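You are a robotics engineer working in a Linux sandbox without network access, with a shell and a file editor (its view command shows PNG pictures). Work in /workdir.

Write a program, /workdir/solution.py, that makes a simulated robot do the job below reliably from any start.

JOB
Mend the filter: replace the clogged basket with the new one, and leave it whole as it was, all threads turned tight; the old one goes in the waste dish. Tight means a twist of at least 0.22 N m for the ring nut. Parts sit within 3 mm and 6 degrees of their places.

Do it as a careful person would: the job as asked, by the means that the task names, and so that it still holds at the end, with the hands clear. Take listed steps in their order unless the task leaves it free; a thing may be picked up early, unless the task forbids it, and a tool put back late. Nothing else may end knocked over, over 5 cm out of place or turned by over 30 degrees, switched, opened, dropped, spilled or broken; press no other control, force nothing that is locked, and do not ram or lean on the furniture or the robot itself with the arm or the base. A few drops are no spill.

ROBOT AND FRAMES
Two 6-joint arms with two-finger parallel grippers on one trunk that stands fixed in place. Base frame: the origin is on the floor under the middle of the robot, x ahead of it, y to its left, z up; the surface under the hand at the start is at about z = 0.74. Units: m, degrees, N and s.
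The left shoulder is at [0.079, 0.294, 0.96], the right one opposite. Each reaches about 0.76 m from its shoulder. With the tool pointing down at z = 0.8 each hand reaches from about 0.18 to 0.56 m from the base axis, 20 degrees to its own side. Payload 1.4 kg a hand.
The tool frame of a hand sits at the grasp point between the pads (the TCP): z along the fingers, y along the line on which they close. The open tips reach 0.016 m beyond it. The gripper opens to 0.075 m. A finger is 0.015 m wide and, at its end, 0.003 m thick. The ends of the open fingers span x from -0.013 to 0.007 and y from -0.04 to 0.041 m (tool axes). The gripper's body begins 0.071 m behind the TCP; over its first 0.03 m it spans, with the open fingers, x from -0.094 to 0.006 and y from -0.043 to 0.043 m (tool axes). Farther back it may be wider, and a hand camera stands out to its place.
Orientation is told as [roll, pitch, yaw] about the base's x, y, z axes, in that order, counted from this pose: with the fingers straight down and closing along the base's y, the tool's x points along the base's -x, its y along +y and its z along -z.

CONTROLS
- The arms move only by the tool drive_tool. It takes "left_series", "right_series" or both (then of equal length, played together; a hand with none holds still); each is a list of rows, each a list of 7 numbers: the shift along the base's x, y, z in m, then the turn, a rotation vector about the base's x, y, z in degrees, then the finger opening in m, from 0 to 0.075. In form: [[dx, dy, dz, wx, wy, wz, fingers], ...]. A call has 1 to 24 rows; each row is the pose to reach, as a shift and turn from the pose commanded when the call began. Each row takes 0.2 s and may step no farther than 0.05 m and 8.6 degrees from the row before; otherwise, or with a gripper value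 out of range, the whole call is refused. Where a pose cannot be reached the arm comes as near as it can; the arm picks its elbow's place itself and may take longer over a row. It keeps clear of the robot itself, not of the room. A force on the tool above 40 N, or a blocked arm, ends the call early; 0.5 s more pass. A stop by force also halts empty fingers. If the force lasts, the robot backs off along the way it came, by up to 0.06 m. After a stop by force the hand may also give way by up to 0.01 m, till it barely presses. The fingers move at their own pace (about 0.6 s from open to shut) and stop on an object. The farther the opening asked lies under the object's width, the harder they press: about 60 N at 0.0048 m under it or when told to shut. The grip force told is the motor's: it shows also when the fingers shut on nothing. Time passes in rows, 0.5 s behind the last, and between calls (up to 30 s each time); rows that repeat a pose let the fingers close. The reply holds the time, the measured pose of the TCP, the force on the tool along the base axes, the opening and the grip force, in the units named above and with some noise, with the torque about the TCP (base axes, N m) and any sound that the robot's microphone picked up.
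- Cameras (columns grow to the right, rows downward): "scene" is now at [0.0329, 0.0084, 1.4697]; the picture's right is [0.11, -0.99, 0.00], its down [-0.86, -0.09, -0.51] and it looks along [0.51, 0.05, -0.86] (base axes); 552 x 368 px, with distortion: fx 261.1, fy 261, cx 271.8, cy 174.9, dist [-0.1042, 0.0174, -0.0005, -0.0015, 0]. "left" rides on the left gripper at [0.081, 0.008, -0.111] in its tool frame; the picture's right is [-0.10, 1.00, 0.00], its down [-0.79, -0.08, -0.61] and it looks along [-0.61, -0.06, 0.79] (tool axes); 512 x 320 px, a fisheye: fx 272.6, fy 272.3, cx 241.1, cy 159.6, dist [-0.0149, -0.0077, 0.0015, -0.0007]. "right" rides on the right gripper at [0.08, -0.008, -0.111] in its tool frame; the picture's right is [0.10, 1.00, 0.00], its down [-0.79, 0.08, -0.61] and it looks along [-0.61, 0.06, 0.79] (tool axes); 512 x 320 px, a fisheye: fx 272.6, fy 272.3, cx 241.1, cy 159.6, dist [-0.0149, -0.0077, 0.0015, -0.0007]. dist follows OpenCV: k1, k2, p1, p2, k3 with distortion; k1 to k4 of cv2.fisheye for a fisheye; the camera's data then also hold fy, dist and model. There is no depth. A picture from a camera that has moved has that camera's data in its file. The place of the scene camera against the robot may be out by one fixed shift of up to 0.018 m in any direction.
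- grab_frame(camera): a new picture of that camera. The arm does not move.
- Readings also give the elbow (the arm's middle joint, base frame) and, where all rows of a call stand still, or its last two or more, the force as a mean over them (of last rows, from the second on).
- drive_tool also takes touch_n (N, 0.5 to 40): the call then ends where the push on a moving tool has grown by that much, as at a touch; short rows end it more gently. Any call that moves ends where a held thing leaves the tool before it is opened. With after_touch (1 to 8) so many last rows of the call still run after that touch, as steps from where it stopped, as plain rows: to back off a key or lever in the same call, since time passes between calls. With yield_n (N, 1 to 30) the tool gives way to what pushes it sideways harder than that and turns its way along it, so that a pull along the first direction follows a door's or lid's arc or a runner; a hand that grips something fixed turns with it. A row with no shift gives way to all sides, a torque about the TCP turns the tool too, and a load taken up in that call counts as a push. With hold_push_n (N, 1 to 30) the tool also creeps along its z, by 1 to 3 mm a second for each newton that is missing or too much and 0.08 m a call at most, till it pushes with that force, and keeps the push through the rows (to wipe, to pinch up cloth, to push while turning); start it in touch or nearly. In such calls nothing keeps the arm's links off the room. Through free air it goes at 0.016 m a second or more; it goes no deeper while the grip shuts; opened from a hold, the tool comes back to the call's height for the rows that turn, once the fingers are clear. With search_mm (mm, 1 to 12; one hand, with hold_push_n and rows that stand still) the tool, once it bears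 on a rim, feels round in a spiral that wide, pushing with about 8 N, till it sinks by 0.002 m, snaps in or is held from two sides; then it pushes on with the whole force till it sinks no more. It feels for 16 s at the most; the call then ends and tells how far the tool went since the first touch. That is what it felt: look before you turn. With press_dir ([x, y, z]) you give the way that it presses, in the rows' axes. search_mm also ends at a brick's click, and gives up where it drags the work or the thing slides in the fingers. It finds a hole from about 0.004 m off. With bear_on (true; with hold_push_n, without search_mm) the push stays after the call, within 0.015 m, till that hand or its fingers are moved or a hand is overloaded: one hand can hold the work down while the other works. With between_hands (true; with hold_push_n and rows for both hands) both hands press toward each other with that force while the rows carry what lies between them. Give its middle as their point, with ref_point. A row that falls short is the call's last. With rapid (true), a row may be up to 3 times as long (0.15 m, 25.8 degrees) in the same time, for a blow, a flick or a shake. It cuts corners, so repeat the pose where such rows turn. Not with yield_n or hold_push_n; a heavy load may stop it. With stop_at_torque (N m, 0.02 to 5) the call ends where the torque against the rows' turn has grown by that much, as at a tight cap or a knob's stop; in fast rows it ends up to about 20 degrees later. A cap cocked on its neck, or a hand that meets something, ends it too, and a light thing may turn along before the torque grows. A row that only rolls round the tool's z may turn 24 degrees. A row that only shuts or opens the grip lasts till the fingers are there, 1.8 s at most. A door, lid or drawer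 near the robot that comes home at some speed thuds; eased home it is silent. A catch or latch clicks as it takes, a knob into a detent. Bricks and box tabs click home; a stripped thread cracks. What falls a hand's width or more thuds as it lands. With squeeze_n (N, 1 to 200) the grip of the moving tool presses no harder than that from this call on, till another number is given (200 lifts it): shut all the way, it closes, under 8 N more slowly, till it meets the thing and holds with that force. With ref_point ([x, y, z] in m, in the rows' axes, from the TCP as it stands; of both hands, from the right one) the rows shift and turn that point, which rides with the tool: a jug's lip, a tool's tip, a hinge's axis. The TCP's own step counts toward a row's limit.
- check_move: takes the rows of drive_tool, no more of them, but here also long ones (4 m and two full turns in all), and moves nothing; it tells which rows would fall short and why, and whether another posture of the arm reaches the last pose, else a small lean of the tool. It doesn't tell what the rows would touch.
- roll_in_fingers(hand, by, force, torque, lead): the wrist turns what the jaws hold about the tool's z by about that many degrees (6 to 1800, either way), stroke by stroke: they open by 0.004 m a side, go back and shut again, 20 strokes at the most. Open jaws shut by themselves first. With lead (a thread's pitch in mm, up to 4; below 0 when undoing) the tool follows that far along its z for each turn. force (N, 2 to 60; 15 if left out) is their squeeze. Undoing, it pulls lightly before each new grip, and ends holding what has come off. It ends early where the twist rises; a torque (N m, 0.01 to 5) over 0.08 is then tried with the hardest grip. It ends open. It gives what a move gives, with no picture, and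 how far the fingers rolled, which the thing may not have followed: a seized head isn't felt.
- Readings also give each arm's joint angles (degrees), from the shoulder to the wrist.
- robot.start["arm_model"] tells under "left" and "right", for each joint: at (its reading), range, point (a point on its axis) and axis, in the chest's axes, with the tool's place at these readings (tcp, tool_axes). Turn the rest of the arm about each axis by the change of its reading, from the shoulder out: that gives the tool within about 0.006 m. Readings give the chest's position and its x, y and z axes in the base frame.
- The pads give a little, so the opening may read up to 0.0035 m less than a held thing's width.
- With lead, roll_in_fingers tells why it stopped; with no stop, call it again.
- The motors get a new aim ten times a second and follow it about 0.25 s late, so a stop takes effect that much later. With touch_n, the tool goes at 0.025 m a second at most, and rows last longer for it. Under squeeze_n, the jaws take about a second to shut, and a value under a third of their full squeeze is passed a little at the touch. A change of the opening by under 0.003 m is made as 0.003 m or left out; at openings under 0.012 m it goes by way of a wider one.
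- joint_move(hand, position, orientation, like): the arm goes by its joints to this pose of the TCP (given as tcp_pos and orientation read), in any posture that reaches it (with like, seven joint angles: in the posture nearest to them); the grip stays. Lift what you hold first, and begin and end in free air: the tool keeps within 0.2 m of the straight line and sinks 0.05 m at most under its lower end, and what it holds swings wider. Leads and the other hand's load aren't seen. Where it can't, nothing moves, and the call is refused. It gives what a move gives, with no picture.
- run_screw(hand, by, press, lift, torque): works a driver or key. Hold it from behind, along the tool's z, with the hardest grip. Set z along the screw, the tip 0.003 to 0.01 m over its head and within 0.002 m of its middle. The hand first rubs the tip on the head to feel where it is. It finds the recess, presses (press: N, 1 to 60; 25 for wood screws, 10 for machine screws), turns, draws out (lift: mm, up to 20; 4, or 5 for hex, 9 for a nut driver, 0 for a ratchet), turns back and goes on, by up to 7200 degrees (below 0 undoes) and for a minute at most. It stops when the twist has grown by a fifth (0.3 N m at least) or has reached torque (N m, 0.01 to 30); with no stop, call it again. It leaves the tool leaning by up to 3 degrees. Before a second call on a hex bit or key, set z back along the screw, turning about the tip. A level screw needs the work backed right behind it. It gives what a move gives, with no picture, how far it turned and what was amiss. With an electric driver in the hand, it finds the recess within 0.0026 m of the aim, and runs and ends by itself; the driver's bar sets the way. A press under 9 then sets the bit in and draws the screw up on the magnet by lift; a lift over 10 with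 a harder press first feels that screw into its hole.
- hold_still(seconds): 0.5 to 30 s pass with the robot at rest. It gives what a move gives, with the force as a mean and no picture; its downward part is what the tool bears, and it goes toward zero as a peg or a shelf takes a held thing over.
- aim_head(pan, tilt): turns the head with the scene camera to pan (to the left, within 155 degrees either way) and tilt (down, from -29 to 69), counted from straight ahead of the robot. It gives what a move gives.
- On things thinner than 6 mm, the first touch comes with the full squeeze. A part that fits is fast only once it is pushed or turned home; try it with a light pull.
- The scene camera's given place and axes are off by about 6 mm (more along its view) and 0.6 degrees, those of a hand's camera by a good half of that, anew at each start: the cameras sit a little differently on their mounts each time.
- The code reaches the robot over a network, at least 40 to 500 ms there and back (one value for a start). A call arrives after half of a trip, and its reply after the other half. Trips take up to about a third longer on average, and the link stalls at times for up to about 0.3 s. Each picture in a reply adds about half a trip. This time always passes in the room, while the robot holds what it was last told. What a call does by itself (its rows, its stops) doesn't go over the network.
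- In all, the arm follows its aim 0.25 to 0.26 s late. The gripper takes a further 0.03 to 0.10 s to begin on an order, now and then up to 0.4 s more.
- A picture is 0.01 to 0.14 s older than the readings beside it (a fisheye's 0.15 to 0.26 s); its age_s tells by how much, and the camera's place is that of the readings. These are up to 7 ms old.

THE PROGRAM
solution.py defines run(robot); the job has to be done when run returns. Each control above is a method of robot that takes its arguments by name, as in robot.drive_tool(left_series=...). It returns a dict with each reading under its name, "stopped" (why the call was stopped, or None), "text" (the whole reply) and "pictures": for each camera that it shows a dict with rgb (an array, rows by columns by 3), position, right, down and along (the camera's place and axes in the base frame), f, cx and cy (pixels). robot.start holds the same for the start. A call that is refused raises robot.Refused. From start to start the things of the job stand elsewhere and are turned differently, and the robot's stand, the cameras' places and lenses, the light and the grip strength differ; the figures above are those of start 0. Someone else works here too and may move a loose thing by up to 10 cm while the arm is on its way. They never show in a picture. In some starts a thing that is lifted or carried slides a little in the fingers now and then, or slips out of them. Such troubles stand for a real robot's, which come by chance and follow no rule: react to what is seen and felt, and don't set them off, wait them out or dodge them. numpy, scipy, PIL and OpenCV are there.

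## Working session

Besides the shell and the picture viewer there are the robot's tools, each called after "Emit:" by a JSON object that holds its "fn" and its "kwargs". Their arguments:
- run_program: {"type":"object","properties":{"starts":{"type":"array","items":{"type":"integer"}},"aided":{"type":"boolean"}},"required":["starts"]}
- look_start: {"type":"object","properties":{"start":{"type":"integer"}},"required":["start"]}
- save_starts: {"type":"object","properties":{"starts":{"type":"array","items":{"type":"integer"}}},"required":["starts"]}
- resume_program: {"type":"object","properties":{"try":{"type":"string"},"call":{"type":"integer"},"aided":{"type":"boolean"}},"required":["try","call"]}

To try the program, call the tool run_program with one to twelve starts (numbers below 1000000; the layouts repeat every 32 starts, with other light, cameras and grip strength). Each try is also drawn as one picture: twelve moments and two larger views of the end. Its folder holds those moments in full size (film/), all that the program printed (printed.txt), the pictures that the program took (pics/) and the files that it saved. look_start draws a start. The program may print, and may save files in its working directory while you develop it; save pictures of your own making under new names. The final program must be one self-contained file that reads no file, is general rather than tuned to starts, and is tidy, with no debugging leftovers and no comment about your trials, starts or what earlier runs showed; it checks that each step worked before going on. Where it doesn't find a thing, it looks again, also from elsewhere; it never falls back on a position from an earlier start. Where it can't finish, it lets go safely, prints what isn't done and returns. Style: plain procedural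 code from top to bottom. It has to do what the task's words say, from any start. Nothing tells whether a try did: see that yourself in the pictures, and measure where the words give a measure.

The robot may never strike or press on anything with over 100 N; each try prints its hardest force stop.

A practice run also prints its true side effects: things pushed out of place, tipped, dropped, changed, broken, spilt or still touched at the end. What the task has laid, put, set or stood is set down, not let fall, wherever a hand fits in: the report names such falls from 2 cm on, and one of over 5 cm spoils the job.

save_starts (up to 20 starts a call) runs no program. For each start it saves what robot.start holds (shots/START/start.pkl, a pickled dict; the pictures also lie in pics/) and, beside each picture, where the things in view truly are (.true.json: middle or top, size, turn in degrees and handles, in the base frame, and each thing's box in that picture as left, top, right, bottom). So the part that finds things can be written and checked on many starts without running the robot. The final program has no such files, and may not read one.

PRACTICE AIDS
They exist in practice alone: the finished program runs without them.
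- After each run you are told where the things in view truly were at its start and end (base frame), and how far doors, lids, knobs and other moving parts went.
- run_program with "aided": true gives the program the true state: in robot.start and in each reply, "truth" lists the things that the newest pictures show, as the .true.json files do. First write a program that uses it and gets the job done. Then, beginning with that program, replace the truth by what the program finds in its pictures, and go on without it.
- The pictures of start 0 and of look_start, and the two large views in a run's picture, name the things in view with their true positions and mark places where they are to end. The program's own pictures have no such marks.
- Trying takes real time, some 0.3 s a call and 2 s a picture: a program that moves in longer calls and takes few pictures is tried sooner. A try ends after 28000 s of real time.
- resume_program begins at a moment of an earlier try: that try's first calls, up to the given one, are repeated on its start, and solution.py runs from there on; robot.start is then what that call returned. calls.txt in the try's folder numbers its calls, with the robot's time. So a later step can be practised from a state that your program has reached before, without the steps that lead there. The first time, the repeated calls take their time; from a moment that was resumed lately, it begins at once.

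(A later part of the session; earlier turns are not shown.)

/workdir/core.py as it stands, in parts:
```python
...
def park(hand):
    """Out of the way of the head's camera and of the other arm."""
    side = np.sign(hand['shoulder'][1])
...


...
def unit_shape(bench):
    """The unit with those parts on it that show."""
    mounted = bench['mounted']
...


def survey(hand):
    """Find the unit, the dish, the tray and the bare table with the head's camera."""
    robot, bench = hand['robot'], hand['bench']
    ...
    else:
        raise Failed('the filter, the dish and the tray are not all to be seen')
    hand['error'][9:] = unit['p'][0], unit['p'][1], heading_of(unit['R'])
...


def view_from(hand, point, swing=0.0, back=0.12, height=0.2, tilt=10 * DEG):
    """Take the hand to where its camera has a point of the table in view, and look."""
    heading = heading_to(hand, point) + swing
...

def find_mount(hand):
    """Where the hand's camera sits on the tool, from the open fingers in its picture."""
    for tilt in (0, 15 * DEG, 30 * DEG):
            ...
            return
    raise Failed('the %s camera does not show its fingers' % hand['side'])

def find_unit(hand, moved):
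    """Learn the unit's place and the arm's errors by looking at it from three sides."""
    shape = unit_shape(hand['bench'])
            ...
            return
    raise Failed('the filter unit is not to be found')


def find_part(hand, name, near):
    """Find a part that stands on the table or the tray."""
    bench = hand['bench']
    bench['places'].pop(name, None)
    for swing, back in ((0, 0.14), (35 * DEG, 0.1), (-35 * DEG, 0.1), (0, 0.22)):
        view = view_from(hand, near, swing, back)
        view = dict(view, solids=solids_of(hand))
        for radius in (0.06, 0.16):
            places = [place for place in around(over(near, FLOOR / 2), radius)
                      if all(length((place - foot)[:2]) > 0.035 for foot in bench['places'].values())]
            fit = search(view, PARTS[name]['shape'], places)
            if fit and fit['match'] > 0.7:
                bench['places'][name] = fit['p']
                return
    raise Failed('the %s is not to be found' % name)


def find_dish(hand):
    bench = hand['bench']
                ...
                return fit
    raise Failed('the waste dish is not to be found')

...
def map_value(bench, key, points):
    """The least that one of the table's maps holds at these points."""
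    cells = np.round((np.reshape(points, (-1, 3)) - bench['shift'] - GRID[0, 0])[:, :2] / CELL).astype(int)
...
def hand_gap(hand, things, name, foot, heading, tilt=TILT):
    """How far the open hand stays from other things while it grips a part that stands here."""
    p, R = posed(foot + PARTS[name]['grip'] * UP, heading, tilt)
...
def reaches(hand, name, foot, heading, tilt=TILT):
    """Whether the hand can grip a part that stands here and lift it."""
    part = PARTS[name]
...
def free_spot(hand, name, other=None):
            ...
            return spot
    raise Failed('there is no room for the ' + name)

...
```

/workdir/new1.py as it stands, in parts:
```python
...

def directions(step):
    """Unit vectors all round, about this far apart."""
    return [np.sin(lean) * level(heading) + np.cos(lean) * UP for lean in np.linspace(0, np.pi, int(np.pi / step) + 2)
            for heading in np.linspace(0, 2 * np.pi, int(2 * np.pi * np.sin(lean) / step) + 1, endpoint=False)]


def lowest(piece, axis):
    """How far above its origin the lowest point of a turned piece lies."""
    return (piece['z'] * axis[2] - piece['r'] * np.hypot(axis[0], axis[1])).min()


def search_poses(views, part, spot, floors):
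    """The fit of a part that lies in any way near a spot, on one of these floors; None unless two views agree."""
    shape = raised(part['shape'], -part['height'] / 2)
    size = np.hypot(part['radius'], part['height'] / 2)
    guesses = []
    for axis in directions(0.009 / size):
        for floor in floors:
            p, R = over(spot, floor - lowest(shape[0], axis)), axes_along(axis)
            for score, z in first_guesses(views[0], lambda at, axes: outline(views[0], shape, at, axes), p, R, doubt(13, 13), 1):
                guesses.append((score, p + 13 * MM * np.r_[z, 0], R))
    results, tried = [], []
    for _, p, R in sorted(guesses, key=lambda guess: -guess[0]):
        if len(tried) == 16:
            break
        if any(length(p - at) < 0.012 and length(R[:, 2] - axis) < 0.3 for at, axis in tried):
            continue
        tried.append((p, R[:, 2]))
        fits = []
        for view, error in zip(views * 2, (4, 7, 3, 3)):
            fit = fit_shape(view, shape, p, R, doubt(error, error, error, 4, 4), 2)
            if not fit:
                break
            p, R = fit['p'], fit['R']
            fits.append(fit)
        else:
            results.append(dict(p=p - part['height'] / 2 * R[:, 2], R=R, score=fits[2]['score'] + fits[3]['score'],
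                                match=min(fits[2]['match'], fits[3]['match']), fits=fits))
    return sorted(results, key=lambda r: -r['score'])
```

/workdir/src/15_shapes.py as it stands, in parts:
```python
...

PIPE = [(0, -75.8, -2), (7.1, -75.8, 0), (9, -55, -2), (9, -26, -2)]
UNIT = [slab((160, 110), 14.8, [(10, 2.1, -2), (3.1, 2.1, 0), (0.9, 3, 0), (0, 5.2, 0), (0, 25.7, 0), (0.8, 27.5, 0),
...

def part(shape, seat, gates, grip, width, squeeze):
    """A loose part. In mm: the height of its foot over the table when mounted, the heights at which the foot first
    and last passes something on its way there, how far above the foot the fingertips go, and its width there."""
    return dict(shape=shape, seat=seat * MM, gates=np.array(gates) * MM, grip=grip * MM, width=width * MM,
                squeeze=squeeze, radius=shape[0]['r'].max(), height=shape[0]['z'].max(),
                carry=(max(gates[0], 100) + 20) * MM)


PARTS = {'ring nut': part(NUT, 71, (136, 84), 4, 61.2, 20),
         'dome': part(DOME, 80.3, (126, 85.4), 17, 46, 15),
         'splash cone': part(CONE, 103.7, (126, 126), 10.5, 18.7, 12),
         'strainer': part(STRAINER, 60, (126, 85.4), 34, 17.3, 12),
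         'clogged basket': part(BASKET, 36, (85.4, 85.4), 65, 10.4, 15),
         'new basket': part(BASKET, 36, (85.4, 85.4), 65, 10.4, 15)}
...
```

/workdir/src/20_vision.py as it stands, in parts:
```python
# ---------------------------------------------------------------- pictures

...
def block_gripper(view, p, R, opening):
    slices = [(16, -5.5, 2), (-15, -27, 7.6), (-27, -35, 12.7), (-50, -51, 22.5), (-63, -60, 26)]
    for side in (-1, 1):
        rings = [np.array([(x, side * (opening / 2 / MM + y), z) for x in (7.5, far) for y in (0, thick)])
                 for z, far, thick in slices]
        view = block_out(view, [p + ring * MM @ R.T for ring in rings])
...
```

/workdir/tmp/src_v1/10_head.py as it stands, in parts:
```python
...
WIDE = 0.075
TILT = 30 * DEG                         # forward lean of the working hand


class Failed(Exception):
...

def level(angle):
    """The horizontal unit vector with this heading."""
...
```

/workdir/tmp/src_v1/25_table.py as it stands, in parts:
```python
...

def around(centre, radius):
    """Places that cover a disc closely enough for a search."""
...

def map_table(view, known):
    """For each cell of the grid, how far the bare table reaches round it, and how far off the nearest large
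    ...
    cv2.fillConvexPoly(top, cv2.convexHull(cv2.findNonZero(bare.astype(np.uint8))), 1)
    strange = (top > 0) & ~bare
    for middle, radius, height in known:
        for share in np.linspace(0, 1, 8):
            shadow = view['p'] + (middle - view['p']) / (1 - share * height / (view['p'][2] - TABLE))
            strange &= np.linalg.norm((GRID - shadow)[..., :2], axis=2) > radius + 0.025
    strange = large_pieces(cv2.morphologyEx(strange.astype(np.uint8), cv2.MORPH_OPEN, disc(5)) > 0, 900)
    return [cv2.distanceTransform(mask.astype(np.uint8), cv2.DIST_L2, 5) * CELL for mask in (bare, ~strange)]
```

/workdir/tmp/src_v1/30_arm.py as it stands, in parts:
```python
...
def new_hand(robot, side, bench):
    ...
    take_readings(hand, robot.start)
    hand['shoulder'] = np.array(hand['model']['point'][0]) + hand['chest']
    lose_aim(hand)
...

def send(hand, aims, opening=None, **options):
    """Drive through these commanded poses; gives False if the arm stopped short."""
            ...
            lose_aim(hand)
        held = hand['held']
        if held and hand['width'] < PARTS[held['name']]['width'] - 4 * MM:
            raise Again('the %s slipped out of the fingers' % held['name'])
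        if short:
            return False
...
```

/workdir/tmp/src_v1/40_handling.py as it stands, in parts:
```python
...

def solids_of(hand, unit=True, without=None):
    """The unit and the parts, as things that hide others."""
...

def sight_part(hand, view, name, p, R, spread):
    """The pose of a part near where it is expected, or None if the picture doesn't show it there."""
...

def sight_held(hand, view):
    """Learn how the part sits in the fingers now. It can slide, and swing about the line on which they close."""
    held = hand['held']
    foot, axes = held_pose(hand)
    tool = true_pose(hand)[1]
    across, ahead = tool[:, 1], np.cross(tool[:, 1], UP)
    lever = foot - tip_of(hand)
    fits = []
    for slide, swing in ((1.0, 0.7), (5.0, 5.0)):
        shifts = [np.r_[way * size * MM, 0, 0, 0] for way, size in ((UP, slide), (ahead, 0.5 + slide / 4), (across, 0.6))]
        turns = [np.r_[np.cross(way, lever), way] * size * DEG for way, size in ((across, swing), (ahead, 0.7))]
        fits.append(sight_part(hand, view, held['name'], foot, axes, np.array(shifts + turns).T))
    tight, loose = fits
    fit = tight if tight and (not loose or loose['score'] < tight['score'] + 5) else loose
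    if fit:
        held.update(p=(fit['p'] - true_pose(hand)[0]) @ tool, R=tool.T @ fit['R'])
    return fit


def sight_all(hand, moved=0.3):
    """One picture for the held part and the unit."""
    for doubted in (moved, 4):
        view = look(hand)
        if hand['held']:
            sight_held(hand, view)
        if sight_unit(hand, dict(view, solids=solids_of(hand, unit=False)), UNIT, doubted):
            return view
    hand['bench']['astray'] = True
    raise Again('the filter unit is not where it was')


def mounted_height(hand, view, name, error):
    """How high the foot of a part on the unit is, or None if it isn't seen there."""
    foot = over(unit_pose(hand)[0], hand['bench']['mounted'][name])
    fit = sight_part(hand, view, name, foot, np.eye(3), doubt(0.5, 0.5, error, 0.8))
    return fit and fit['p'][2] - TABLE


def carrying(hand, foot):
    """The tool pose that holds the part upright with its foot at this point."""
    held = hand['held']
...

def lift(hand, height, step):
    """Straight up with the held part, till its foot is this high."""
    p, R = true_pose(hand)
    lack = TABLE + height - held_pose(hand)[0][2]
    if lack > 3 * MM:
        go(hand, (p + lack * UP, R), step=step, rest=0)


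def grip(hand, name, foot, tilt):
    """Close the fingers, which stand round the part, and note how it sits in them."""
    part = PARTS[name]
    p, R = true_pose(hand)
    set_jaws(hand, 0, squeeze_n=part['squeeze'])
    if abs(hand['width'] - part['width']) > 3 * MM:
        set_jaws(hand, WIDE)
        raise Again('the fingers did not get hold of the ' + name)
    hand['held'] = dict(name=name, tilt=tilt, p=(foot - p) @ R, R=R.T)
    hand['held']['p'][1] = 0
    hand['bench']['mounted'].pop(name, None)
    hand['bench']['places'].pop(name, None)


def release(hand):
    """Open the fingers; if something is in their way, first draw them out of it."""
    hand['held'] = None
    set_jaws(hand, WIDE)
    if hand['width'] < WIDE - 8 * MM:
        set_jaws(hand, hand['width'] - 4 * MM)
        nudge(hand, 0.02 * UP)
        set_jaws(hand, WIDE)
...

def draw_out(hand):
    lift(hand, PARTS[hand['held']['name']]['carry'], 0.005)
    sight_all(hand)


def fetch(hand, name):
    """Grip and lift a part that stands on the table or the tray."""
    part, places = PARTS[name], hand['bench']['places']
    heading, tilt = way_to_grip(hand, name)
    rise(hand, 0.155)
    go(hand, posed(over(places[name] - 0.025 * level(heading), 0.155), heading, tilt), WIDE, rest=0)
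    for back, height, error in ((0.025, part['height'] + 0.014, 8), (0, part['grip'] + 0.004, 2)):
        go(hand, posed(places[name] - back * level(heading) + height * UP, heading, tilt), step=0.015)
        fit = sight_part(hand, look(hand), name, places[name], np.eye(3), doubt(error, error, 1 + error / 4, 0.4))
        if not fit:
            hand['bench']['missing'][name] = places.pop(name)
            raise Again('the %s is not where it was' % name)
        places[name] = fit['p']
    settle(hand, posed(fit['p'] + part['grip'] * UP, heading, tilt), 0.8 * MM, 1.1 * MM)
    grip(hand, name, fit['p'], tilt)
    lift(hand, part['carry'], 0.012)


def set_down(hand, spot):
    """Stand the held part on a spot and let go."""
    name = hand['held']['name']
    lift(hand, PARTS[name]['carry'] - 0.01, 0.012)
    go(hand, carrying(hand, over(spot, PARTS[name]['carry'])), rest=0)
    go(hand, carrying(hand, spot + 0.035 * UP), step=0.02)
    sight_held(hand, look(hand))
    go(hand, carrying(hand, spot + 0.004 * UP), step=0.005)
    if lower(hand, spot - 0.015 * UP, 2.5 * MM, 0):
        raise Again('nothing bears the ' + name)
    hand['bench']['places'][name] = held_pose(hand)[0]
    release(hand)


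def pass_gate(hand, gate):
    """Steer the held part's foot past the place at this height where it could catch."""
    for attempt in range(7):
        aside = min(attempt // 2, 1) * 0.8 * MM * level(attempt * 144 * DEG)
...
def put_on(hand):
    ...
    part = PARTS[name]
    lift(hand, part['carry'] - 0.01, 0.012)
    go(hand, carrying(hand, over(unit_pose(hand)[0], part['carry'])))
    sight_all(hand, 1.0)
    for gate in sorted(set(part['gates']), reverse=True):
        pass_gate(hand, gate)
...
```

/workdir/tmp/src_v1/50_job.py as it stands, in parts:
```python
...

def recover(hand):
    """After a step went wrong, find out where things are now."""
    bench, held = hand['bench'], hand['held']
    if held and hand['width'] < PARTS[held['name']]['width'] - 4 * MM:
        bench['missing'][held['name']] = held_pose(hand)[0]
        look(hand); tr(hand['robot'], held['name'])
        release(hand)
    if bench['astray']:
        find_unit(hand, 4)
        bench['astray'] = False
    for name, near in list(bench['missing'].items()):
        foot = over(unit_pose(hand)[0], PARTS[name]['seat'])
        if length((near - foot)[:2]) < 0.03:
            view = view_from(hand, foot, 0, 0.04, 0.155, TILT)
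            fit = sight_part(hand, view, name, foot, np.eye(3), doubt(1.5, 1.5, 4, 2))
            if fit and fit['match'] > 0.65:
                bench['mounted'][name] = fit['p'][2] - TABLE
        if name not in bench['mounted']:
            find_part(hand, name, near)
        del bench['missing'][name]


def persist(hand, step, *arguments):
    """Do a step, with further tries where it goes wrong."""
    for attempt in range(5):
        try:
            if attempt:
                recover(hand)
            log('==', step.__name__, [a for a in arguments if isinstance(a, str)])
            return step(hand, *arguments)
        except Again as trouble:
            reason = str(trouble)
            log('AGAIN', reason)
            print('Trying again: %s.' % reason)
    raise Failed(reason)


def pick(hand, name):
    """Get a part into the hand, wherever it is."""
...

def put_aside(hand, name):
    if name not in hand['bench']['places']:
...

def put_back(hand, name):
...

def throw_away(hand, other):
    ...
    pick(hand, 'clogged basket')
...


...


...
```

```bash
cd /workdir && python3 - <<'EOF'
def sub(p, a, b, n=1):
    s=open(p).read()
    assert s.count(a)>=1, (p,a)
    if n==1: assert s.count(a)==1, (p,a,s.count(a))
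    open(p,'w').write(s.replace(a,b))

# ---- head
sub('src/10_head.py', '''TILT = 30 * DEG                         # forward lean of the working hand
''','''TILT = 30 * DEG                         # forward lean of the working hand
HIGH = 0.19                             # height of the fingertips at which a held part clears everything
''')
sub('src/10_head.py', '''def level(angle):''','''def wrapped(angle, period=2 * np.pi):
    return (angle + period / 2) % period - period / 2


def level(angle):''')

# ---- shapes
sub('src/15_shapes.py', '''PIPE = [''','''def lowest(piece, axis):
    """How far above its origin the lowest point of a turned piece lies when its axis points this way."""
    return (piece['z'] * axis[2] - piece['r'] * np.hypot(axis[0], axis[1])).min()


def axes_along(axis):
    return turn(np.arctan2(axis[1], axis[0]) * UP) @ turn([0, np.arctan2(np.hypot(axis[0], axis[1]), axis[2]), 0])


# In mm and in the tool frame: slices through a finger (z, least x, thickness), and the gripper's body and camera.
FINGER = np.array([(16, -5.5, 2), (-15, -27, 7.6), (-27, -35, 12.7), (-50, -51, 22.5), (-63, -60, 26)])
BODY = np.array([(x, y, -71) for x in (-94, -60, -27, 7.5) for y in (-43, -15, 15, 43)]
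                + [(x, y, -86) for x in (55, 80, 106) for y in (-36, -12, 12, 36)])
PIPE = [''')
sub('src/15_shapes.py', '''def part(shape, seat, gates, grip, width, squeeze):
    """A loose part. In mm: the height of its foot over the table when mounted, the heights at which the foot first
    and last passes something on its way there, how far above the foot the fingertips go, and its width there."""
    return dict(shape=shape, seat=seat * MM, gates=np.array(gates) * MM, grip=grip * MM, width=width * MM,
                squeeze=squeeze, radius=shape[0]['r'].max(), height=shape[0]['z'].max(),
                carry=(max(gates[0], 100) + 20) * MM)
''','''def part(shape, seat, gates, grip, hold, width, squeeze):
    """A loose part. In mm: the height of its foot over the table when mounted, the heights at which the foot first
    and last passes something on its way there, how far from the foot the fingertips go when it stands and when it
    has fallen, and its width there."""
    return dict(shape=shape, seat=seat * MM, gates=np.array(gates) * MM, grip=grip * MM, hold=hold * MM,
                width=width * MM, squeeze=squeeze, radius=shape[0]['r'].max(), height=shape[0]['z'].max(),
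                carry=(max(gates[0], 100) + 20) * MM)
''')
sub('src/15_shapes.py', "4, 61.2, 20)", "4, 11, 61.2, 20)")
sub('src/15_shapes.py', "17, 46, 15)", "17, 32, 46, 15)")
sub('src/15_shapes.py', "10.5, 18.7, 12)", "10.5, 15.5, 18.7, 12)")
sub('src/15_shapes.py', "34, 17.3, 12)", "34, 29, 17.3, 12)")
sub('src/15_shapes.py', "65, 10.4, 15)", "65, 45, 10.4, 15)", 2)

# ---- vision
sub('src/20_vision.py', '''    slices = [(16, -5.5, 2), (-15, -27, 7.6), (-27, -35, 12.7), (-50, -51, 22.5), (-63, -60, 26)]
''','')
sub('src/20_vision.py', "for z, far, thick in slices]", "for z, far, thick in FINGER]")
sub('src/20_vision.py', '''def around(centre, radius):''','''def directions(step):
    """Unit vectors all round, about this far apart."""
    return [np.sin(lean) * level(heading) + np.cos(lean) * UP for lean in np.linspace(0, np.pi, int(np.pi / step) + 2)
            for heading in np.linspace(0, 2 * np.pi, int(2 * np.pi * np.sin(lean) / step) + 1, endpoint=False)]


def likely_poses(view, shape, spot, floors):
    """A dozen different poses in which a turned shape could rest near a spot, on one of these floors."""
    guesses, poses = [], []
    for axis in directions(0.01 / np.hypot(shape[0]['r'], shape[0]['z']).max()):
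        for floor in floors:
            p, R = over(spot, floor - lowest(shape[0], axis)), axes_along(axis)
            found = first_guesses(view, lambda at, axes: outline(view, shape, at, axes), p, R, doubt(16, 16), 1)
            guesses += [(score + 10 * (axis[2] == 1), p + np.r_[16 * MM * z, 0], R) for score, z in found]
    for _, p, R in sorted(guesses, key=lambda guess: -guess[0]):
        if len(poses) < 12 and all(length(p - at) > 0.012 or length((R - axes)[:, 2]) > 0.3 for at, axes in poses):
            poses.append((p, R))
    return poses


def search_poses(views, part, spot, floors):
    """Fits of a part that rests in any way near a spot, each borne out by at least two views, the best first."""
    shape = raised(part['shape'], -part['height'] / 2)
    results = []
    for first in range(2):
        for p, R in likely_poses(views[first], shape, spot, floors):
            for error in (6, 3):
                fits = []
                for view in views[first:] + views[:first]:
                    fit = fit_shape(view, shape, p, R, doubt(error, error, error, 4, 4), 2)
                    if fit and fit['count'] >= 20:
                        p, R = fit['p'], fit['R']
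                        fits.append(fit)
            if len(fits) > 1:
                count, hits = sum(fit['count'] for fit in fits), sum(fit['count'] * fit['match'] for fit in fits)
                results.append(dict(p=p - part['height'] / 2 * R[:, 2], R=R, match=hits / count, score=hits - count / 2))
    return sorted(results, key=lambda result: -result['score'])


def is_brown(views, fit):
    """Whether the stem of a basket is brown rather than white."""
    stem = fit['p'] + np.arange(0.035, 0.085, 0.005)[:, None] * fit['R'][:, 2]
    colours = [view['rgb'][v, u][seen] for view in views for v, u, seen in [pixel_index(view, project(view, stem))]]
    red, _, blue = np.vstack(colours + [[1, 1, 1]]).T + 1.0
    return np.median(red / blue) > 1.35


def around(centre, radius):''')

# ---- table
sub('src/25_table.py', '''def map_table(view, known):''','''def covered(view, things, plane, margin):
    """The cells of a plane over the table that upright things (foot, radius, height) hide from the camera."""
    hidden = np.zeros(GRID.shape[:2], bool)
    eye = view['p'][2] - TABLE
    for foot, radius, height in things:
        for z in np.linspace(0, height, 8):
            shadow = view['p'] + (foot - view['p']) * (eye - plane) / (eye - z)
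            hidden |= np.linalg.norm((GRID - shadow)[..., :2], axis=2) < radius + margin
    return hidden


def changes(view, before, known):
    """The spots, with their strengths, at which a picture differs from an earlier plan, known things apart."""
    change = plan_of(view, 0.02) - before
    change -= np.median(change, (0, 1))
    size = np.minimum(np.linalg.norm(4 * change - 3 * change.mean(2, keepdims=True), axis=2), 0.8)
    size = cv2.GaussianBlur(size * ~covered(view, known, 0.02, 0.01), (0, 0), 3)
    peaks = (size == maximum_filter(size, 15)) & (size > 0.17)
    return list(zip(GRID[peaks], size[peaks]))


def map_table(view, known):''')
sub('src/25_table.py', '''    strange = (top > 0) & ~bare
    for middle, radius, height in known:
        for share in np.linspace(0, 1, 8):
            shadow = view['p'] + (middle - view['p']) / (1 - share * height / (view['p'][2] - TABLE))
            strange &= np.linalg.norm((GRID - shadow)[..., :2], axis=2) > radius + 0.025
''','''    strange = (top > 0) & ~bare & ~covered(view, known, 0, 0.025)
''')

# ---- arm
sub('src/30_arm.py', '''def send(hand, aims, opening=None, **options):''','''def slipped_out(hand):
    return hand['held'] and hand['width'] < PARTS[hand['held']['name']]['width'] - 4 * MM


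def send(hand, aims, opening=None, **options):''')
sub('src/30_arm.py', '''        held = hand['held']
        if held and hand['width'] < PARTS[held['name']]['width'] - 4 * MM:
            raise Again('the %s slipped out of the fingers' % held['name'])
''','''        if slipped_out(hand):
            raise Again('the %s slipped out of the fingers' % hand['held']['name'])
''')
EOF
cat > src/35_plan.py <<'EOF'
# ---------------------------------------------------------------- finding things

def easy_pose(hand, tip, swing=0.0, tilt=TILT):
    """A pose that the arm can take with the fingertips at or near this point, turned so far from its own direction."""
    heading, radius = heading_to(hand, tip), length((tip - hand['shoulder'])[:2])
    tip = tip + (np.clip(radius, 0.24, 0.48) - radius) * level(heading)
    poses = [posed(tip, heading + swing, tilt + more * DEG) for more in (0, 8, 16, 24, -8, -16)]
    return next((pose for pose in poses if reading_for(hand, *pose)), posed(tip, heading))


def rise(hand, height, step=0.015):
    """Up till the fingertips are at least this high over the table; straight up as far as the arm allows."""
    p, R = true_pose(hand)
    lack = TABLE + height - tip_of(hand)[2]
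    way = next((way for way in np.arange(lack, 3 * MM, -0.015) if reading_for(hand, p + way * UP, R)), 0)
    if way:
        go(hand, (p + way * UP, R), step=step, rest=0)
    if lack - way > 3 * MM:
        go(hand, easy_pose(hand, over(tip_of(hand), height)), step=0.02, rest=0)


def park(hand):
    """Out of the way of the head's camera and of the other arm."""
    side = np.sign(hand['shoulder'][1])
    rise(hand, 0.2)
    go(hand, posed(over(hand['shoulder'] + 0.27 * level(side * 38 * DEG), 0.24), side * 30 * DEG, 15 * DEG), rest=0)


def look_with_head(hand):
    return view_of(hand['robot'].grab_frame(camera='scene')['pictures']['scene'])


def unit_shape(bench):
    """The unit with those parts on it that show."""
    mounted = bench['mounted']
    shown = [name for name in mounted if name in ('ring nut', 'dome') or 'dome' not in mounted]
    return UNIT + [piece for name in shown for piece in raised(PARTS[name]['shape'], mounted[name])]


def survey(hand):
    """Find the unit, the dish, the tray and the bare table with the head's camera."""
    bench = hand['bench']
    park(hand)
    for pan, tilt in ((10, 55), (0, 48), (20, 62)):
        hand['robot'].aim_head(pan=pan, tilt=tilt)
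        view = look_with_head(hand)
        unit = search(view, WHOLE, patches(view, 2, 0.08), HEADINGS, 10)
        dish = search(view, DISH, patches(view, 0, 0.015)[:2], HEADINGS, 5)
        trays = [middle for middle in patches(view, 2, FLOOR) if unit and length((middle - unit['p'])[:2]) > 0.1]
        if unit and dish and trays:
            break
    else:
        raise Failed('the filter, the dish and the tray are not all to be seen')
    hand['error'][9:] = unit['p'][0], unit['p'][1], heading_of(unit['R'])
    bench.update(dish=over(dish['p'], 0), tray=over(trays[0], 0), shift=np.zeros(3), plan=plan_of(view, 0.02))
    bench['room'], bench['apart'] = map_table(view, [(unit['p'], 0.097, 0.05), (unit['p'], 0.03, 0.136),
                                                     (dish['p'], 0.07, 0.027), (trays[0], 0.065, 0.096)])


def view_from(hand, point, swing=0.0, back=0.12, height=0.2, tilt=10 * DEG):
    """Take the hand to where its camera has a point of the table in view, and look."""
    heading = heading_to(hand, point) + swing
    tip = over(point - back * level(heading), height + (PARTS[hand['held']['name']]['grip'] if hand['held'] else 0))
    rise(hand, tip[2] - TABLE - 0.01)
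    go(hand, easy_pose(hand, tip, heading - heading_to(hand, tip), tilt), None if hand['held'] else WIDE, step=0.04)
    return look(hand)


def find_mount(hand):
    """Where the hand's camera sits on the tool, from the open fingers in its picture."""
    for tilt in (0, 15 * DEG, 30 * DEG):
        if tilt:
            go(hand, posed(tip_of(hand), heading_to(hand, tip_of(hand)), tilt))
        view = view_of(hand['robot'].grab_frame(camera=hand['side'])['pictures'][hand['side']])
        fit = fit_edges(view, finger_edges, hand['p'], hand['R'], doubt(3.5, 3.5, 3.5, 0.2, 0.2), 5)
        if fit and fit['match'] > 0.7:
            hand['mount'] = ((view['p'] - fit['p']) @ fit['R'], fit['R'].T @ view['R'])
            return
    raise Failed('the %s camera does not show its fingers' % hand['side'])


def find_unit(hand, moved):
    """Learn the unit's place and the arm's errors by looking at it from three sides."""
    shape = unit_shape(hand['bench'])
    sightings = 0
    for swing, back, height, tilt in [(0, 0.12, 0.2, 10), (30, 0.08, 0.16, 30), (-30, 0.08, 0.16, 30)] * 2:
        if not sightings:
            back, height, tilt = 0.12, 0.2, 10
        view = view_from(hand, unit_pose(hand)[0], swing * DEG, back, height, tilt * DEG)
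        fit = sight_unit(hand, view, shape, 1.0 if sightings else moved)
        if not fit:
            sightings = 0
            fit = search(view, shape, around(unit_pose(hand)[0], 0.12), HEADINGS)
            if fit:
                hand['error'][9:] = fit['p'][0], fit['p'][1], heading_of(fit['R'])
                fit = sight_unit(hand, view, shape, 6)
        sightings += fit is not None
        if sightings == 3:
            return
    raise Failed('the filter unit is not to be found')


def look_for(hand, name, spot):
    """Look at a spot from three sides; gives the best fit of the part there, however it rests, or None."""
    distance = length((spot - unit_pose(hand)[0])[:2])
    floors = [0.03, 0.055, 0.08, 0.105, 0.13] if distance < 0.02 else [0.003, 0.028] if distance < 0.12 else [0.003]
    views = [dict(view_from(hand, spot, swing * DEG, 0.07, 0.16, 20 * DEG), solids=solids_of(hand))
             for swing in (35, -35, 0)]
    for fit in search_poses(views, PARTS[name], spot, floors):
        sunk = TABLE - fit['p'][2] - lowest(PARTS[name]['shape'][0], fit['R'][:, 2])
        if sunk < 0.02 and ('basket' not in name or is_brown(views, fit) == (name == 'clogged basket')):
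            return dict(fit, p=fit['p'] + max(sunk, 0) * UP)
    return None


def suspect_spots(hand, near):
    """Where a part could have got to: on the unit, or where the head's camera shows a change. The likeliest first."""
    bench, unit = hand['bench'], unit_pose(hand)[0]
    park(hand)
    known = [(foot - bench['shift'], PARTS[name]['radius'], PARTS[name]['height']) for name, foot in bench['places'].items()]
    found = changes(look_with_head(hand), bench['plan'], known + [(unit - bench['shift'], 0.032, 0.136)])
    spots = [(spot + bench['shift'], size) for spot, size in found if length((spot - hand['shoulder'])[:2]) > 0.22]
    spots = sorted(spots + [(unit, 0)], key=lambda entry: length((entry[0] - near)[:2]) - 0.3 * entry[1])
    return [spot for spot, _ in spots[:5]]


def find_part(hand, name, spots):
    """The fit of a part at one of these spots."""
    fits = []
    for spot in spots:
        fit = look_for(hand, name, spot)
        if fit and fit['match'] > 0.72:
            return fit
        fits += [fit] if fit and fit['match'] > 0.58 else []
    return max(fits, key=lambda fit: fit['score'], default=None)


def find_dish(hand):
    bench = hand['bench']
    for swing, back in ((0, 0.14), (30 * DEG, 0.14), (-30 * DEG, 0.14)):
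        view = view_from(hand, bench['dish'], swing, back, 0.13, 20 * DEG)
        view = dict(view, solids=solids_of(hand))
        for radius in (0, 0.13):
            fit = search(view, DISH, around(bench['dish'], radius), HEADINGS)
            if fit and fit['match'] > 0.65:
                bench['dish'] = over(fit['p'], 0)
                return fit
    raise Failed('the waste dish is not to be found')


# ---------------------------------------------------------------- room to work

def solids_of(hand, unit=True, without=None):
    """The pieces of the unit and of the parts, each at its place."""
    p, R = unit_pose(hand)
    feet = dict(hand['bench']['places'], **{name: p + height * UP for name, height in hand['bench']['mounted'].items()})
    solids = placed(UNIT, p, R) if unit else []
    for name, foot in feet.items():
        if name != without:
            solids += placed(PARTS[name]['shape'], foot, R)
    if hand['held'] and hand['held']['name'] != without:
        solids += placed(PARTS[hand['held']['name']]['shape'], *held_pose(hand))
    return solids


def obstacles(hand, without):
    bench = hand['bench']
    return solids_of(hand, without=without) + [lathe([(70, 0, -2), (70, 27, -2)], bench['dish'] / MM),
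                                               lathe([(65, 0, -2), (65, 10, -2)], bench['tray'] / MM)]


def gap(things, points):
    """How far these points stay from the cylinders and blocks round the things."""
    gaps = []
    for piece in things:
        q = (np.reshape(points, (-1, 3)) - piece['at']) @ piece['axes']
        aside = np.maximum(np.abs(q[:, :2]) - (0 if piece['core'] is None else piece['core']), 0)
        beyond = np.maximum(q[:, 2] - piece['z'].max(), piece['z'].min() - q[:, 2])
        gaps.append(np.maximum(np.hypot(*aside.T) - piece['r'].max(), beyond).min())
    return min(gaps)


def map_value(bench, key, points):
    """The least that one of the table's maps holds at these points."""
    cells = np.round((np.reshape(points, (-1, 3)) - bench['shift'] - GRID[0, 0])[:, :2] / CELL).astype(int)
    return bench[key][tuple(np.clip(cells, 0, np.array(GRID.shape[:2]) - 1).T)].min()


def hand_points(pose, opening=WIDE):
    """Points all over the fingers, the gripper's body and its camera."""
    z = np.arange(16.0, -64, -8)
    far, thick = np.interp(-z, -FINGER[:, 0], FINGER[:, 1]), np.interp(-z, -FINGER[:, 0], FINGER[:, 2])
    fingers = [np.c_[far + share * (7.5 - far), side * (opening / 2 / MM + outer * thick), z]
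               for side in (-1, 1) for share in (0, 0.5, 1) for outer in (0, 1)]
    return pose[0] + np.vstack(fingers + [BODY]) * MM @ pose[1].T


def hand_gap(hand, things, name, foot, heading, tilt=TILT):
    """How far the open hand stays from other things while it grips a part that stands here."""
    points = hand_points(posed(foot + PARTS[name]['grip'] * UP, heading, tilt))
    return min(gap(things, np.vstack([points, points - 0.025 * level(heading) + 0.015 * UP])),
               map_value(hand['bench'], 'apart', points))


def reaches(hand, name, foot, heading, tilt=TILT):
    """Whether the hand can grip a part that stands here and lift it."""
    part = PARTS[name]
    tips = [over(foot, part['carry'] + part['grip'] + 0.005), foot - 0.035 * level(heading) + part['height'] * UP,
            foot - 0.012 * level(heading) + (part['grip'] - 0.01) * UP]
    return can_take(hand, [posed(tip, heading, tilt) for tip in tips])


def way_to_grip(hand, name, foot):
    """The heading and tilt at which the hand has room to grip a standing part, or None."""
    things = obstacles(hand, name)
    ways = [(heading_to(hand, foot) + swing * DEG, tilt * DEG) for tilt in (30, 40, 20, 46)
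            for swing in (0, 20, -20, 40, -40, 60, -60)]
    gaps = {way: min(hand_gap(hand, things, name, foot, *way), 0.012) for way in ways}
    ways.sort(key=lambda way: -gaps[way])
    return next((way for way in ways if gaps[way] > 0 and reaches(hand, name, foot, *way)), None)


def free_spots(hand, name, best_reach, other=None):
    """Places on the table for a part, the best first, where the other hand, if one is given, has room too."""
    bench, things, start = hand['bench'], obstacles(hand, name), tip_of(hand)
    radius = PARTS[name]['radius']
    rated, spots = [], []
    for reach in np.arange(0.3, 0.57, 0.02):
        for heading in np.arange(-70, 60, 2.5) * DEG:
            spot = over(hand['shoulder'] + reach * level(heading), 0)
            room = min(map_value(bench, 'room', spot) - 0.01, gap(things, spot)) - radius
            if room < 0.005 or other and length((spot - other['shoulder'])[:2]) > 0.57:
                continue
            way = glide(hand, posed(start, heading), posed(spot, heading), 0.03)[2:] + [posed(spot, heading)]
            gaps = [hand_gap(one, things, name, spot, heading_to(one, spot)) for one in (hand, other) if one]
            room = min(room, *gaps, map_value(bench, 'apart', [p for p, _ in way]) - 0.05, 0.04)
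            rated.append((room - 0.06 * abs(reach - best_reach) - 0.02 * abs(heading), spot))
    for _, spot in sorted(rated, key=lambda entry: -entry[0]):
        if all(length(spot - better) > 0.025 for better in spots):
            spots.append(spot)
    return spots


def free_spot(hand, name, other=None):
    for spot in free_spots(hand, name, 0.47, other):
        if all(reaches(one, name, spot, heading_to(one, spot)) for one in (hand, other) if one):
            return spot
    raise Failed('there is no room for the ' + name)


EOF
python3 - <<'EOF'
def sub(p, a, b, n=1):
    s=open(p).read()
    assert s.count(a)>=1, (p,a)
    if n==1: assert s.count(a)==1, (p,a,s.count(a))
    open(p,'w').write(s.replace(a,b))
def cut(p,a,b,new):
    s=open(p).read(); i=s.index(a); j=s.index(b,i)
    open(p,'w').write(s[:i]+new+s[j:])
P='/workdir/src/40_handling.py'
cut(P,'def solids_of','def sight_part','''def upright_tilt(held):
    """The tilt of the hand at which the held part is upright."""
    return np.arctan2(-held['R'][0, 2], -held['R'][2, 2])


''')
cut(P,'def sight_held','def mounted_height','''def sight_held(hand, view):
    """Learn how the part sits in the fingers now. It can slide, and swing about the line on which they close."""
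    held = hand['held']
    p, tool = true_pose(hand)
    across, ahead = tool[:, 1], np.cross(tool[:, 1], UP)
    best = None
    for drop, slide, swing in ((0, 1.0, 0.7), (0, 5.0, 5.0), (0.018, 5.0, 7.0), (0.036, 5.0, 7.0)):
        if drop > PARTS[held['name']]['height'] or drop and best and best['match'] > 0.67:
            break
        foot, axes = held_pose(hand)
        foot = foot - drop * UP
        shifts = [np.r_[way * size * MM, 0, 0, 0] for way, size in ((UP, slide), (ahead, 0.5 + slide / 4), (across, 0.6))]
        turns = [np.r_[np.cross(way, foot - tip_of(hand)), way] * size * DEG for way, size in ((across, swing), (ahead, 0.7))]
        fit = sight_part(hand, view, held['name'], foot, axes, np.array(shifts + turns).T)
        if fit and (not best or fit['score'] > best['score'] + 5):
            best = fit
    if best:
        held.update(p=(best['p'] - p) @ tool, R=tool.T @ best['R'])
    return best


def check_held(hand, view):
    """See that the held part still hangs so that it can be set down in the usual way."""
    held = hand['held']
    if not sight_held(hand, view) or abs(upright_tilt(held) - held['tilt']) > 12 * DEG:
        held['askew'] = True
        raise Again('the %s hangs askew in the fingers' % held['name'])


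def sight_all(hand, moved=0.3):
    """One picture for the held part and the unit."""
    for doubted in (moved, 4):
        view = look(hand)
        if hand['held']:
            check_held(hand, view)
        if sight_unit(hand, dict(view, solids=solids_of(hand, unit=False)), UNIT, doubted):
            return view
    hand['bench']['astray'] = True
    raise Again('the filter unit is not where it was')


''')
cut(P,'def lift','def release','''def lift(hand, height, step):
    """Up with the held part, till its foot is this high."""
    rise(hand, height + tip_of(hand)[2] - held_pose(hand)[0][2], step)


def lost(hand, name, near, trouble):
    """Note that a part has to be looked for; gives the exception to raise."""
    bench = hand['bench']
    bench['mounted'].pop(name, None)
    bench['places'].pop(name, None)
    bench['missing'][name] = near
    return Again('the %s %s' % (name, trouble))


def grip(hand, name, foot, tilt, fallen_axis=None):
    """Close the fingers, which stand round the part, and note how it sits in them."""
    part, askew = PARTS[name], fallen_axis is not None
    p, R = true_pose(hand)
    set_jaws(hand, 0, squeeze_n=part['squeeze'])
    if not part['width'] - 3 * MM < hand['width'] < (2 * part['radius'] if askew else part['width']) + 3 * MM:
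        raise lost(hand, name, foot, 'did not come between the fingers')
    square = [1, 0, 1]
    axes = axes_along((fallen_axis if askew else UP) @ R * square)
    hand['held'] = dict(name=name, tilt=tilt, askew=askew, p=(foot - p) @ R * square, R=axes)
    for key in ('mounted', 'places', 'missing'):
        hand['bench'][key].pop(name, None)


''')
cut(P,'def draw_out','def pass_gate','''def draw_out(hand):
    """Lift the held part till a picture shows it clear of the unit."""
    carry = PARTS[hand['held']['name']]['carry']
    for _ in range(3):
        lift(hand, carry, 0.005)
        sight_all(hand)
        if held_pose(hand)[0][2] > TABLE + carry - 0.01:
            return


def fetch(hand, name):
    """Grip and lift a part that stands on the table or the tray."""
    part, foot = PARTS[name], hand['bench']['places'][name]
    way = way_to_grip(hand, name, foot)
    if not way:
        raise lost(hand, name, foot, 'is hard to get at')
    heading, tilt = way
    rise(hand, 0.155)
    go(hand, posed(over(foot - 0.025 * level(heading), 0.155), heading, tilt), WIDE, rest=0)
    for back, height, error in ((0.025, part['height'] + 0.014, 8), (0, part['grip'] + 0.004, 2)):
        go(hand, posed(foot - back * level(heading) + height * UP, heading, tilt), step=0.015)
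        fit = sight_part(hand, look(hand), name, foot, np.eye(3), doubt(error, error, 1 + error / 4, 0.4))
        if not fit:
            raise lost(hand, name, foot, 'is not where it was')
        foot = fit['p']
    settle(hand, posed(foot + part['grip'] * UP, heading, tilt), 0.8 * MM, 1.1 * MM)
    grip(hand, name, foot, tilt)
    lift(hand, part['carry'], 0.012)


def carry_over(hand, spot):
    """Bring the held part a little above a spot; gives a picture from there."""
    carry = PARTS[hand['held']['name']]['carry']
    lift(hand, carry - 0.01, 0.012)
    go(hand, carrying(hand, over(spot, carry)), rest=0)
    go(hand, carrying(hand, spot + 0.04 * UP), step=0.02)
    view = look(hand)
    check_held(hand, view)
    return view


def touch_down(hand):
    """Lower the held part, which is on its way down, till something bears it, and let go; gives where its foot is."""
    foot, axes = held_pose(hand)
    deepest = TABLE - lowest(PARTS[hand['held']['name']]['shape'][0], axes[:, 2]) - 0.02
    if lower(hand, np.r_[foot[:2], deepest], 2.5 * MM, 0):
        raise Again('nothing bears the ' + hand['held']['name'])
    foot = held_pose(hand)[0]
    release(hand)
    return foot


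def set_down(hand, spot):
    """Stand the held part, which is just above a spot, on it and see that it stays there."""
    name = hand['held']['name']
    go(hand, carrying(hand, spot + 0.004 * UP), step=0.005)
    foot = touch_down(hand)
    fit = sight_part(hand, look(hand), name, foot, np.eye(3), doubt(3, 3, 2, 1))
    if not fit:
        raise lost(hand, name, foot, 'does not stand where it was put')
    hand['bench']['places'][name] = fit['p']


''')
sub(P,'''    lift(hand, part['carry'] - 0.01, 0.012)
    go(hand, carrying(hand, over(unit_pose(hand)[0], part['carry'])))
    sight_all(hand, 1.0)
''','''    above = over(unit_pose(hand)[0], part['carry'])
    lift(hand, part['carry'] - 0.01, 0.012)
    if length(held_pose(hand)[0] - above) > 0.08:
        side = np.sign(heading_to(hand, tip_of(hand)) - heading_to(hand, above))
        go(hand, carrying(hand, above + 0.065 * level(heading_to(hand, above) + side * 95 * DEG)))
        check_held(hand, look(hand))
        lift(hand, part['carry'] - 0.005, 0.012)
    go(hand, carrying(hand, above))
    sight_all(hand, 1.0)
''')
EOF
cat > src/45_fallen.py <<'EOF'
# ---------------------------------------------------------------- fallen parts

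TILTS = np.arange(-66, 67, 4) * DEG


def way_down(hand, pose):
    """The two poses by which the hand comes from high above to this one."""
    tip = pose[0] + pose[1] @ TIP
    return easy_pose(hand, over(tip, max(HIGH, tip[2] - TABLE + 0.05)), 0, 20 * DEG), (pose[0] + 0.045 * UP, pose[1])


def has_way(hand, things, pose, opening, floor):
    """Whether the hand can come down to a pose without touching the things or a floor at this height."""
    points = hand_points(pose, opening)
    leeway = 0.05 * np.linalg.norm(points - pose[0] - pose[1] @ TIP, axis=1)
    if (points[:, 2] - leeway).min() < floor or gap(things, points) < 2 * MM or not reading_for(hand, *pose):
        return False
    top, hover = way_down(hand, pose)
    path = [hand_points(step, opening) for step in glide(hand, top, hover, 0.02) + glide(hand, hover, pose, 0.015)]
    return (min(gap(things, path), map_value(hand['bench'], 'apart', path) + 2 * MM) > 2 * MM
            and can_take(hand, [top, hover, (pose[0] - 0.01 * UP, pose[1])]))


def square_to(axis, heading):
    """The heading next to this one at which the fingers close square to a part's axis."""
    if np.hypot(axis[0], axis[1]) < 0.35:
        return heading
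    return heading + wrapped(np.arctan2(axis[1], axis[0]) - heading, np.pi)


def grip_pose(part, foot, axis, heading, tilt):
    """The tool pose whose fingertips reach a little past a part's axis, but not to what it rests on."""
    heading = square_to(axis, heading)
    tip = foot + part['hold'] * axis + 0.005 * posed(foot, heading, tilt)[1][:, 2]
    tip[2] = max(tip[2], foot[2] + lowest(part['shape'][0], axis) + 0.003 + 0.0065 * abs(np.sin(tilt)))
    return posed(tip, heading, tilt)


def way_to_take(hand, name, foot, axis, opening):
    """The heading and tilt for gripping a fallen part, such that it is as easy as may be to turn it upright."""
    part, things, straight = PARTS[name], obstacles(hand, name), heading_to(hand, foot)
    floor = min(foot[2] + lowest(part['shape'][0], axis), TABLE + 0.028)
    ways = []
    for heading in {round(square_to(axis, straight + swing * DEG), 3) for swing in range(-90, 91, 30)}:
        lean = np.arctan2(axis @ level(heading), axis[2])
        ways += [(abs(wrapped(tilt + lean) - 15 * DEG) + 0.1 * abs(heading - straight), heading, tilt) for tilt in TILTS]
    for _, heading, tilt in sorted(ways):
        if has_way(hand, things, grip_pose(part, foot, axis, heading, tilt), opening, floor):
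            return heading, tilt
    raise Failed('the %s hand cannot get at the %s' % (hand['side'], name))


def take_fallen(hand, name, foot, axes):
    """Grip a part that rests in any way, and lift it."""
    part = PARTS[name]
    opening = min(2 * part['radius'] + 0.016, WIDE)
    heading, tilt = way_to_take(hand, name, foot, axes[:, 2], opening)
    log('TAKE', name, foot * 1e3, axes[:, 2], 'swing', (heading - heading_to(hand, foot)) / DEG, 'tilt', tilt / DEG)
    rise(hand, HIGH)
    go(hand, way_down(hand, grip_pose(part, foot, axes[:, 2], heading, tilt))[0], opening, rest=0)
    for height, error in ((0.045, 7), (0.012, 3)):
        p, R = grip_pose(part, foot, axes[:, 2], heading, tilt)
        go(hand, (p + height * UP, R), step=0.015)
        fit = sight_part(hand, look(hand), name, foot, axes, doubt(error, error, error, 3, 3))
        if not fit:
            raise lost(hand, name, foot, 'is not where it seemed to be')
        foot, axes = fit['p'], fit['R']
    pose = grip_pose(part, foot, axes[:, 2], heading, tilt)
    go(hand, (pose[0] + 0.003 * UP, pose[1]), step=0.005)
    settle(hand, pose, 1 * MM, 1.2 * MM)
    state(hand, 'at'); tr(hand['robot'], name)
    grip(hand, name, foot, tilt, axes[:, 2])
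    state(hand, 'gripped')
    p, R = true_pose(hand)
    go(hand, (p + 0.02 * (UP + max(axes[2, 2], 0) * axes[:, 2]), R), step=0.005, rest=0)


def resting(hand, spot, heading, tilt):
    """The tool pose of this heading and tilt at which the held part touches the table, its middle over a spot."""
    held, R = hand['held'], posed(spot, heading, tilt)[1]
    part, axis = PARTS[held['name']], R @ held['R'][:, 2]
    foot = over(spot - part['height'] / 2 * axis, -lowest(part['shape'][0], axis))
    return foot - R @ held['p'], R


def way_to_stand(hand):
    """The spot, heading and tilt for setting the held part down: upright if the hand can lean that far, else
    flat and crosswise to the arm, where another grip can."""
    name = hand['held']['name']
    things, spots = obstacles(hand, name), free_spots(hand, name, 0.4)[:12]
    ways = []
    for tilt in TILTS:
        lean = abs(wrapped(upright_tilt(hand['held']) - tilt))
        if lean < 24 * DEG:
            ways += [(lean + 0.04 * abs(swing * DEG), swing, tilt) for swing in (0, 45, -45, 80, -80, 100, -100)]
        else:
            ways += [(1 + abs(lean - 100 * DEG), swing, tilt) for swing in (90, -90)]
    for _, swing, tilt in sorted(ways):
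        for spot in spots:
            heading = heading_to(hand, spot) + swing * DEG
            if has_way(hand, things, resting(hand, spot, heading, tilt), WIDE, TABLE):
                return spot, heading, tilt
    raise Failed('there is no room for the ' + name)


def stand_up(hand):
    """Set down a part that hangs askew in the fingers, as nearly upright as the hand can; it has to be looked for then."""
    name = hand['held']['name']
    rise(hand, HIGH, 0.008)
    sight_held(hand, look(hand))
    way = way_to_stand(hand)
    log('STAND', name, way[0] * 1e3, 'swing', (way[1] - heading_to(hand, way[0])) / DEG, 'tilt', way[2] / DEG, 'of', upright_tilt(hand['held']) / DEG); tr(hand['robot'], name)
    top, hover = way_down(hand, resting(hand, *way))
    go(hand, easy_pose(hand, over(tip_of(hand), HIGH), 0, 20 * DEG), rest=0)
    go(hand, top, rest=0)
    go(hand, hover, step=0.015)
    seen = sight_held(hand, look(hand))
    p, R = resting(hand, *way)
    go(hand, (p + (0.006 if seen else 0.03) * UP, R), step=0.005)
    touch_down(hand)
    state(hand, 'down')
    hand['bench']['missing'][name] = way[0]


def in_dish(bench, point):
    return length((point - bench['dish'])[:2]) < 0.045 and point[2] < TABLE + 0.06


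def sits_on_unit(hand, name):
    """Look whether a part is in or near its place on the unit, and if so note it."""
    foot = over(unit_pose(hand)[0], PARTS[name]['seat'])
    view_from(hand, foot, 0, 0.05, 0.16, TILT)
    fit = sight_part(hand, sight_all(hand, 1.0), name, over(unit_pose(hand)[0], PARTS[name]['seat']), np.eye(3),
                     doubt(1.5, 1.5, 4, 2))
    if fit and fit['match'] > 0.65:
        hand['bench']['mounted'][name] = fit['p'][2] - TABLE
    return name in hand['bench']['mounted']


def track_down(hand, name):
    """Find a missing part, and stand it up somewhere if it cannot be gripped in the usual way."""
    bench, part = hand['bench'], PARTS[name]
    near = bench['missing'][name]
    if length((near - unit_pose(hand)[0])[:2]) < 0.04 and sits_on_unit(hand, name):
        del bench['missing'][name]
        return
    fit = find_part(hand, name, [near]) if hand.pop('just_put', None) else None
    fit = fit or find_part(hand, name, suspect_spots(hand, near) + [near])
    if not fit:
        raise Failed('the %s is not to be found' % name)
    foot, axis = fit['p'], fit['R'][:, 2]
    middle = foot + part['height'] / 2 * axis
    log('FOUND', name, middle * 1e3, 'tilt', np.arccos(axis[2]) / DEG, 'match', fit['match']); tr(hand['robot'], name)
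    if name == 'clogged basket' and in_dish(bench, middle):
        bench['places'][name] = over(middle, FLOOR)
    elif axis[2] > np.cos(8 * DEG) and foot[2] < TABLE + 0.04 and way_to_grip(hand, name, foot):
        bench['places'][name] = foot
    else:
        take_fallen(hand, name, foot, fit['R'])
        stand_up(hand)
        return
    del bench['missing'][name]


EOF
python3 - <<'EOF'
def sub(p, a, b, n=1):
    s=open(p).read()
    assert s.count(a)>=1, (p,a)
    if n==1: assert s.count(a)==1, (p,a,s.count(a))
    open(p,'w').write(s.replace(a,b))
def cut(p,a,b,new):
    s=open(p).read(); i=s.index(a); j=s.index(b,i)
    open(p,'w').write(s[:i]+new+s[j:])
P='/workdir/src/45_fallen.py'
sub(P,'''    fit = find_part(hand, name, [near]) if hand.pop('just_put', None) else None
    fit = fit or find_part(hand, name, suspect_spots(hand, near) + [near])
    if not fit:
        raise Failed('the %s is not to be found' % name)
''','''    fit = find_part(hand, name, near)
''')
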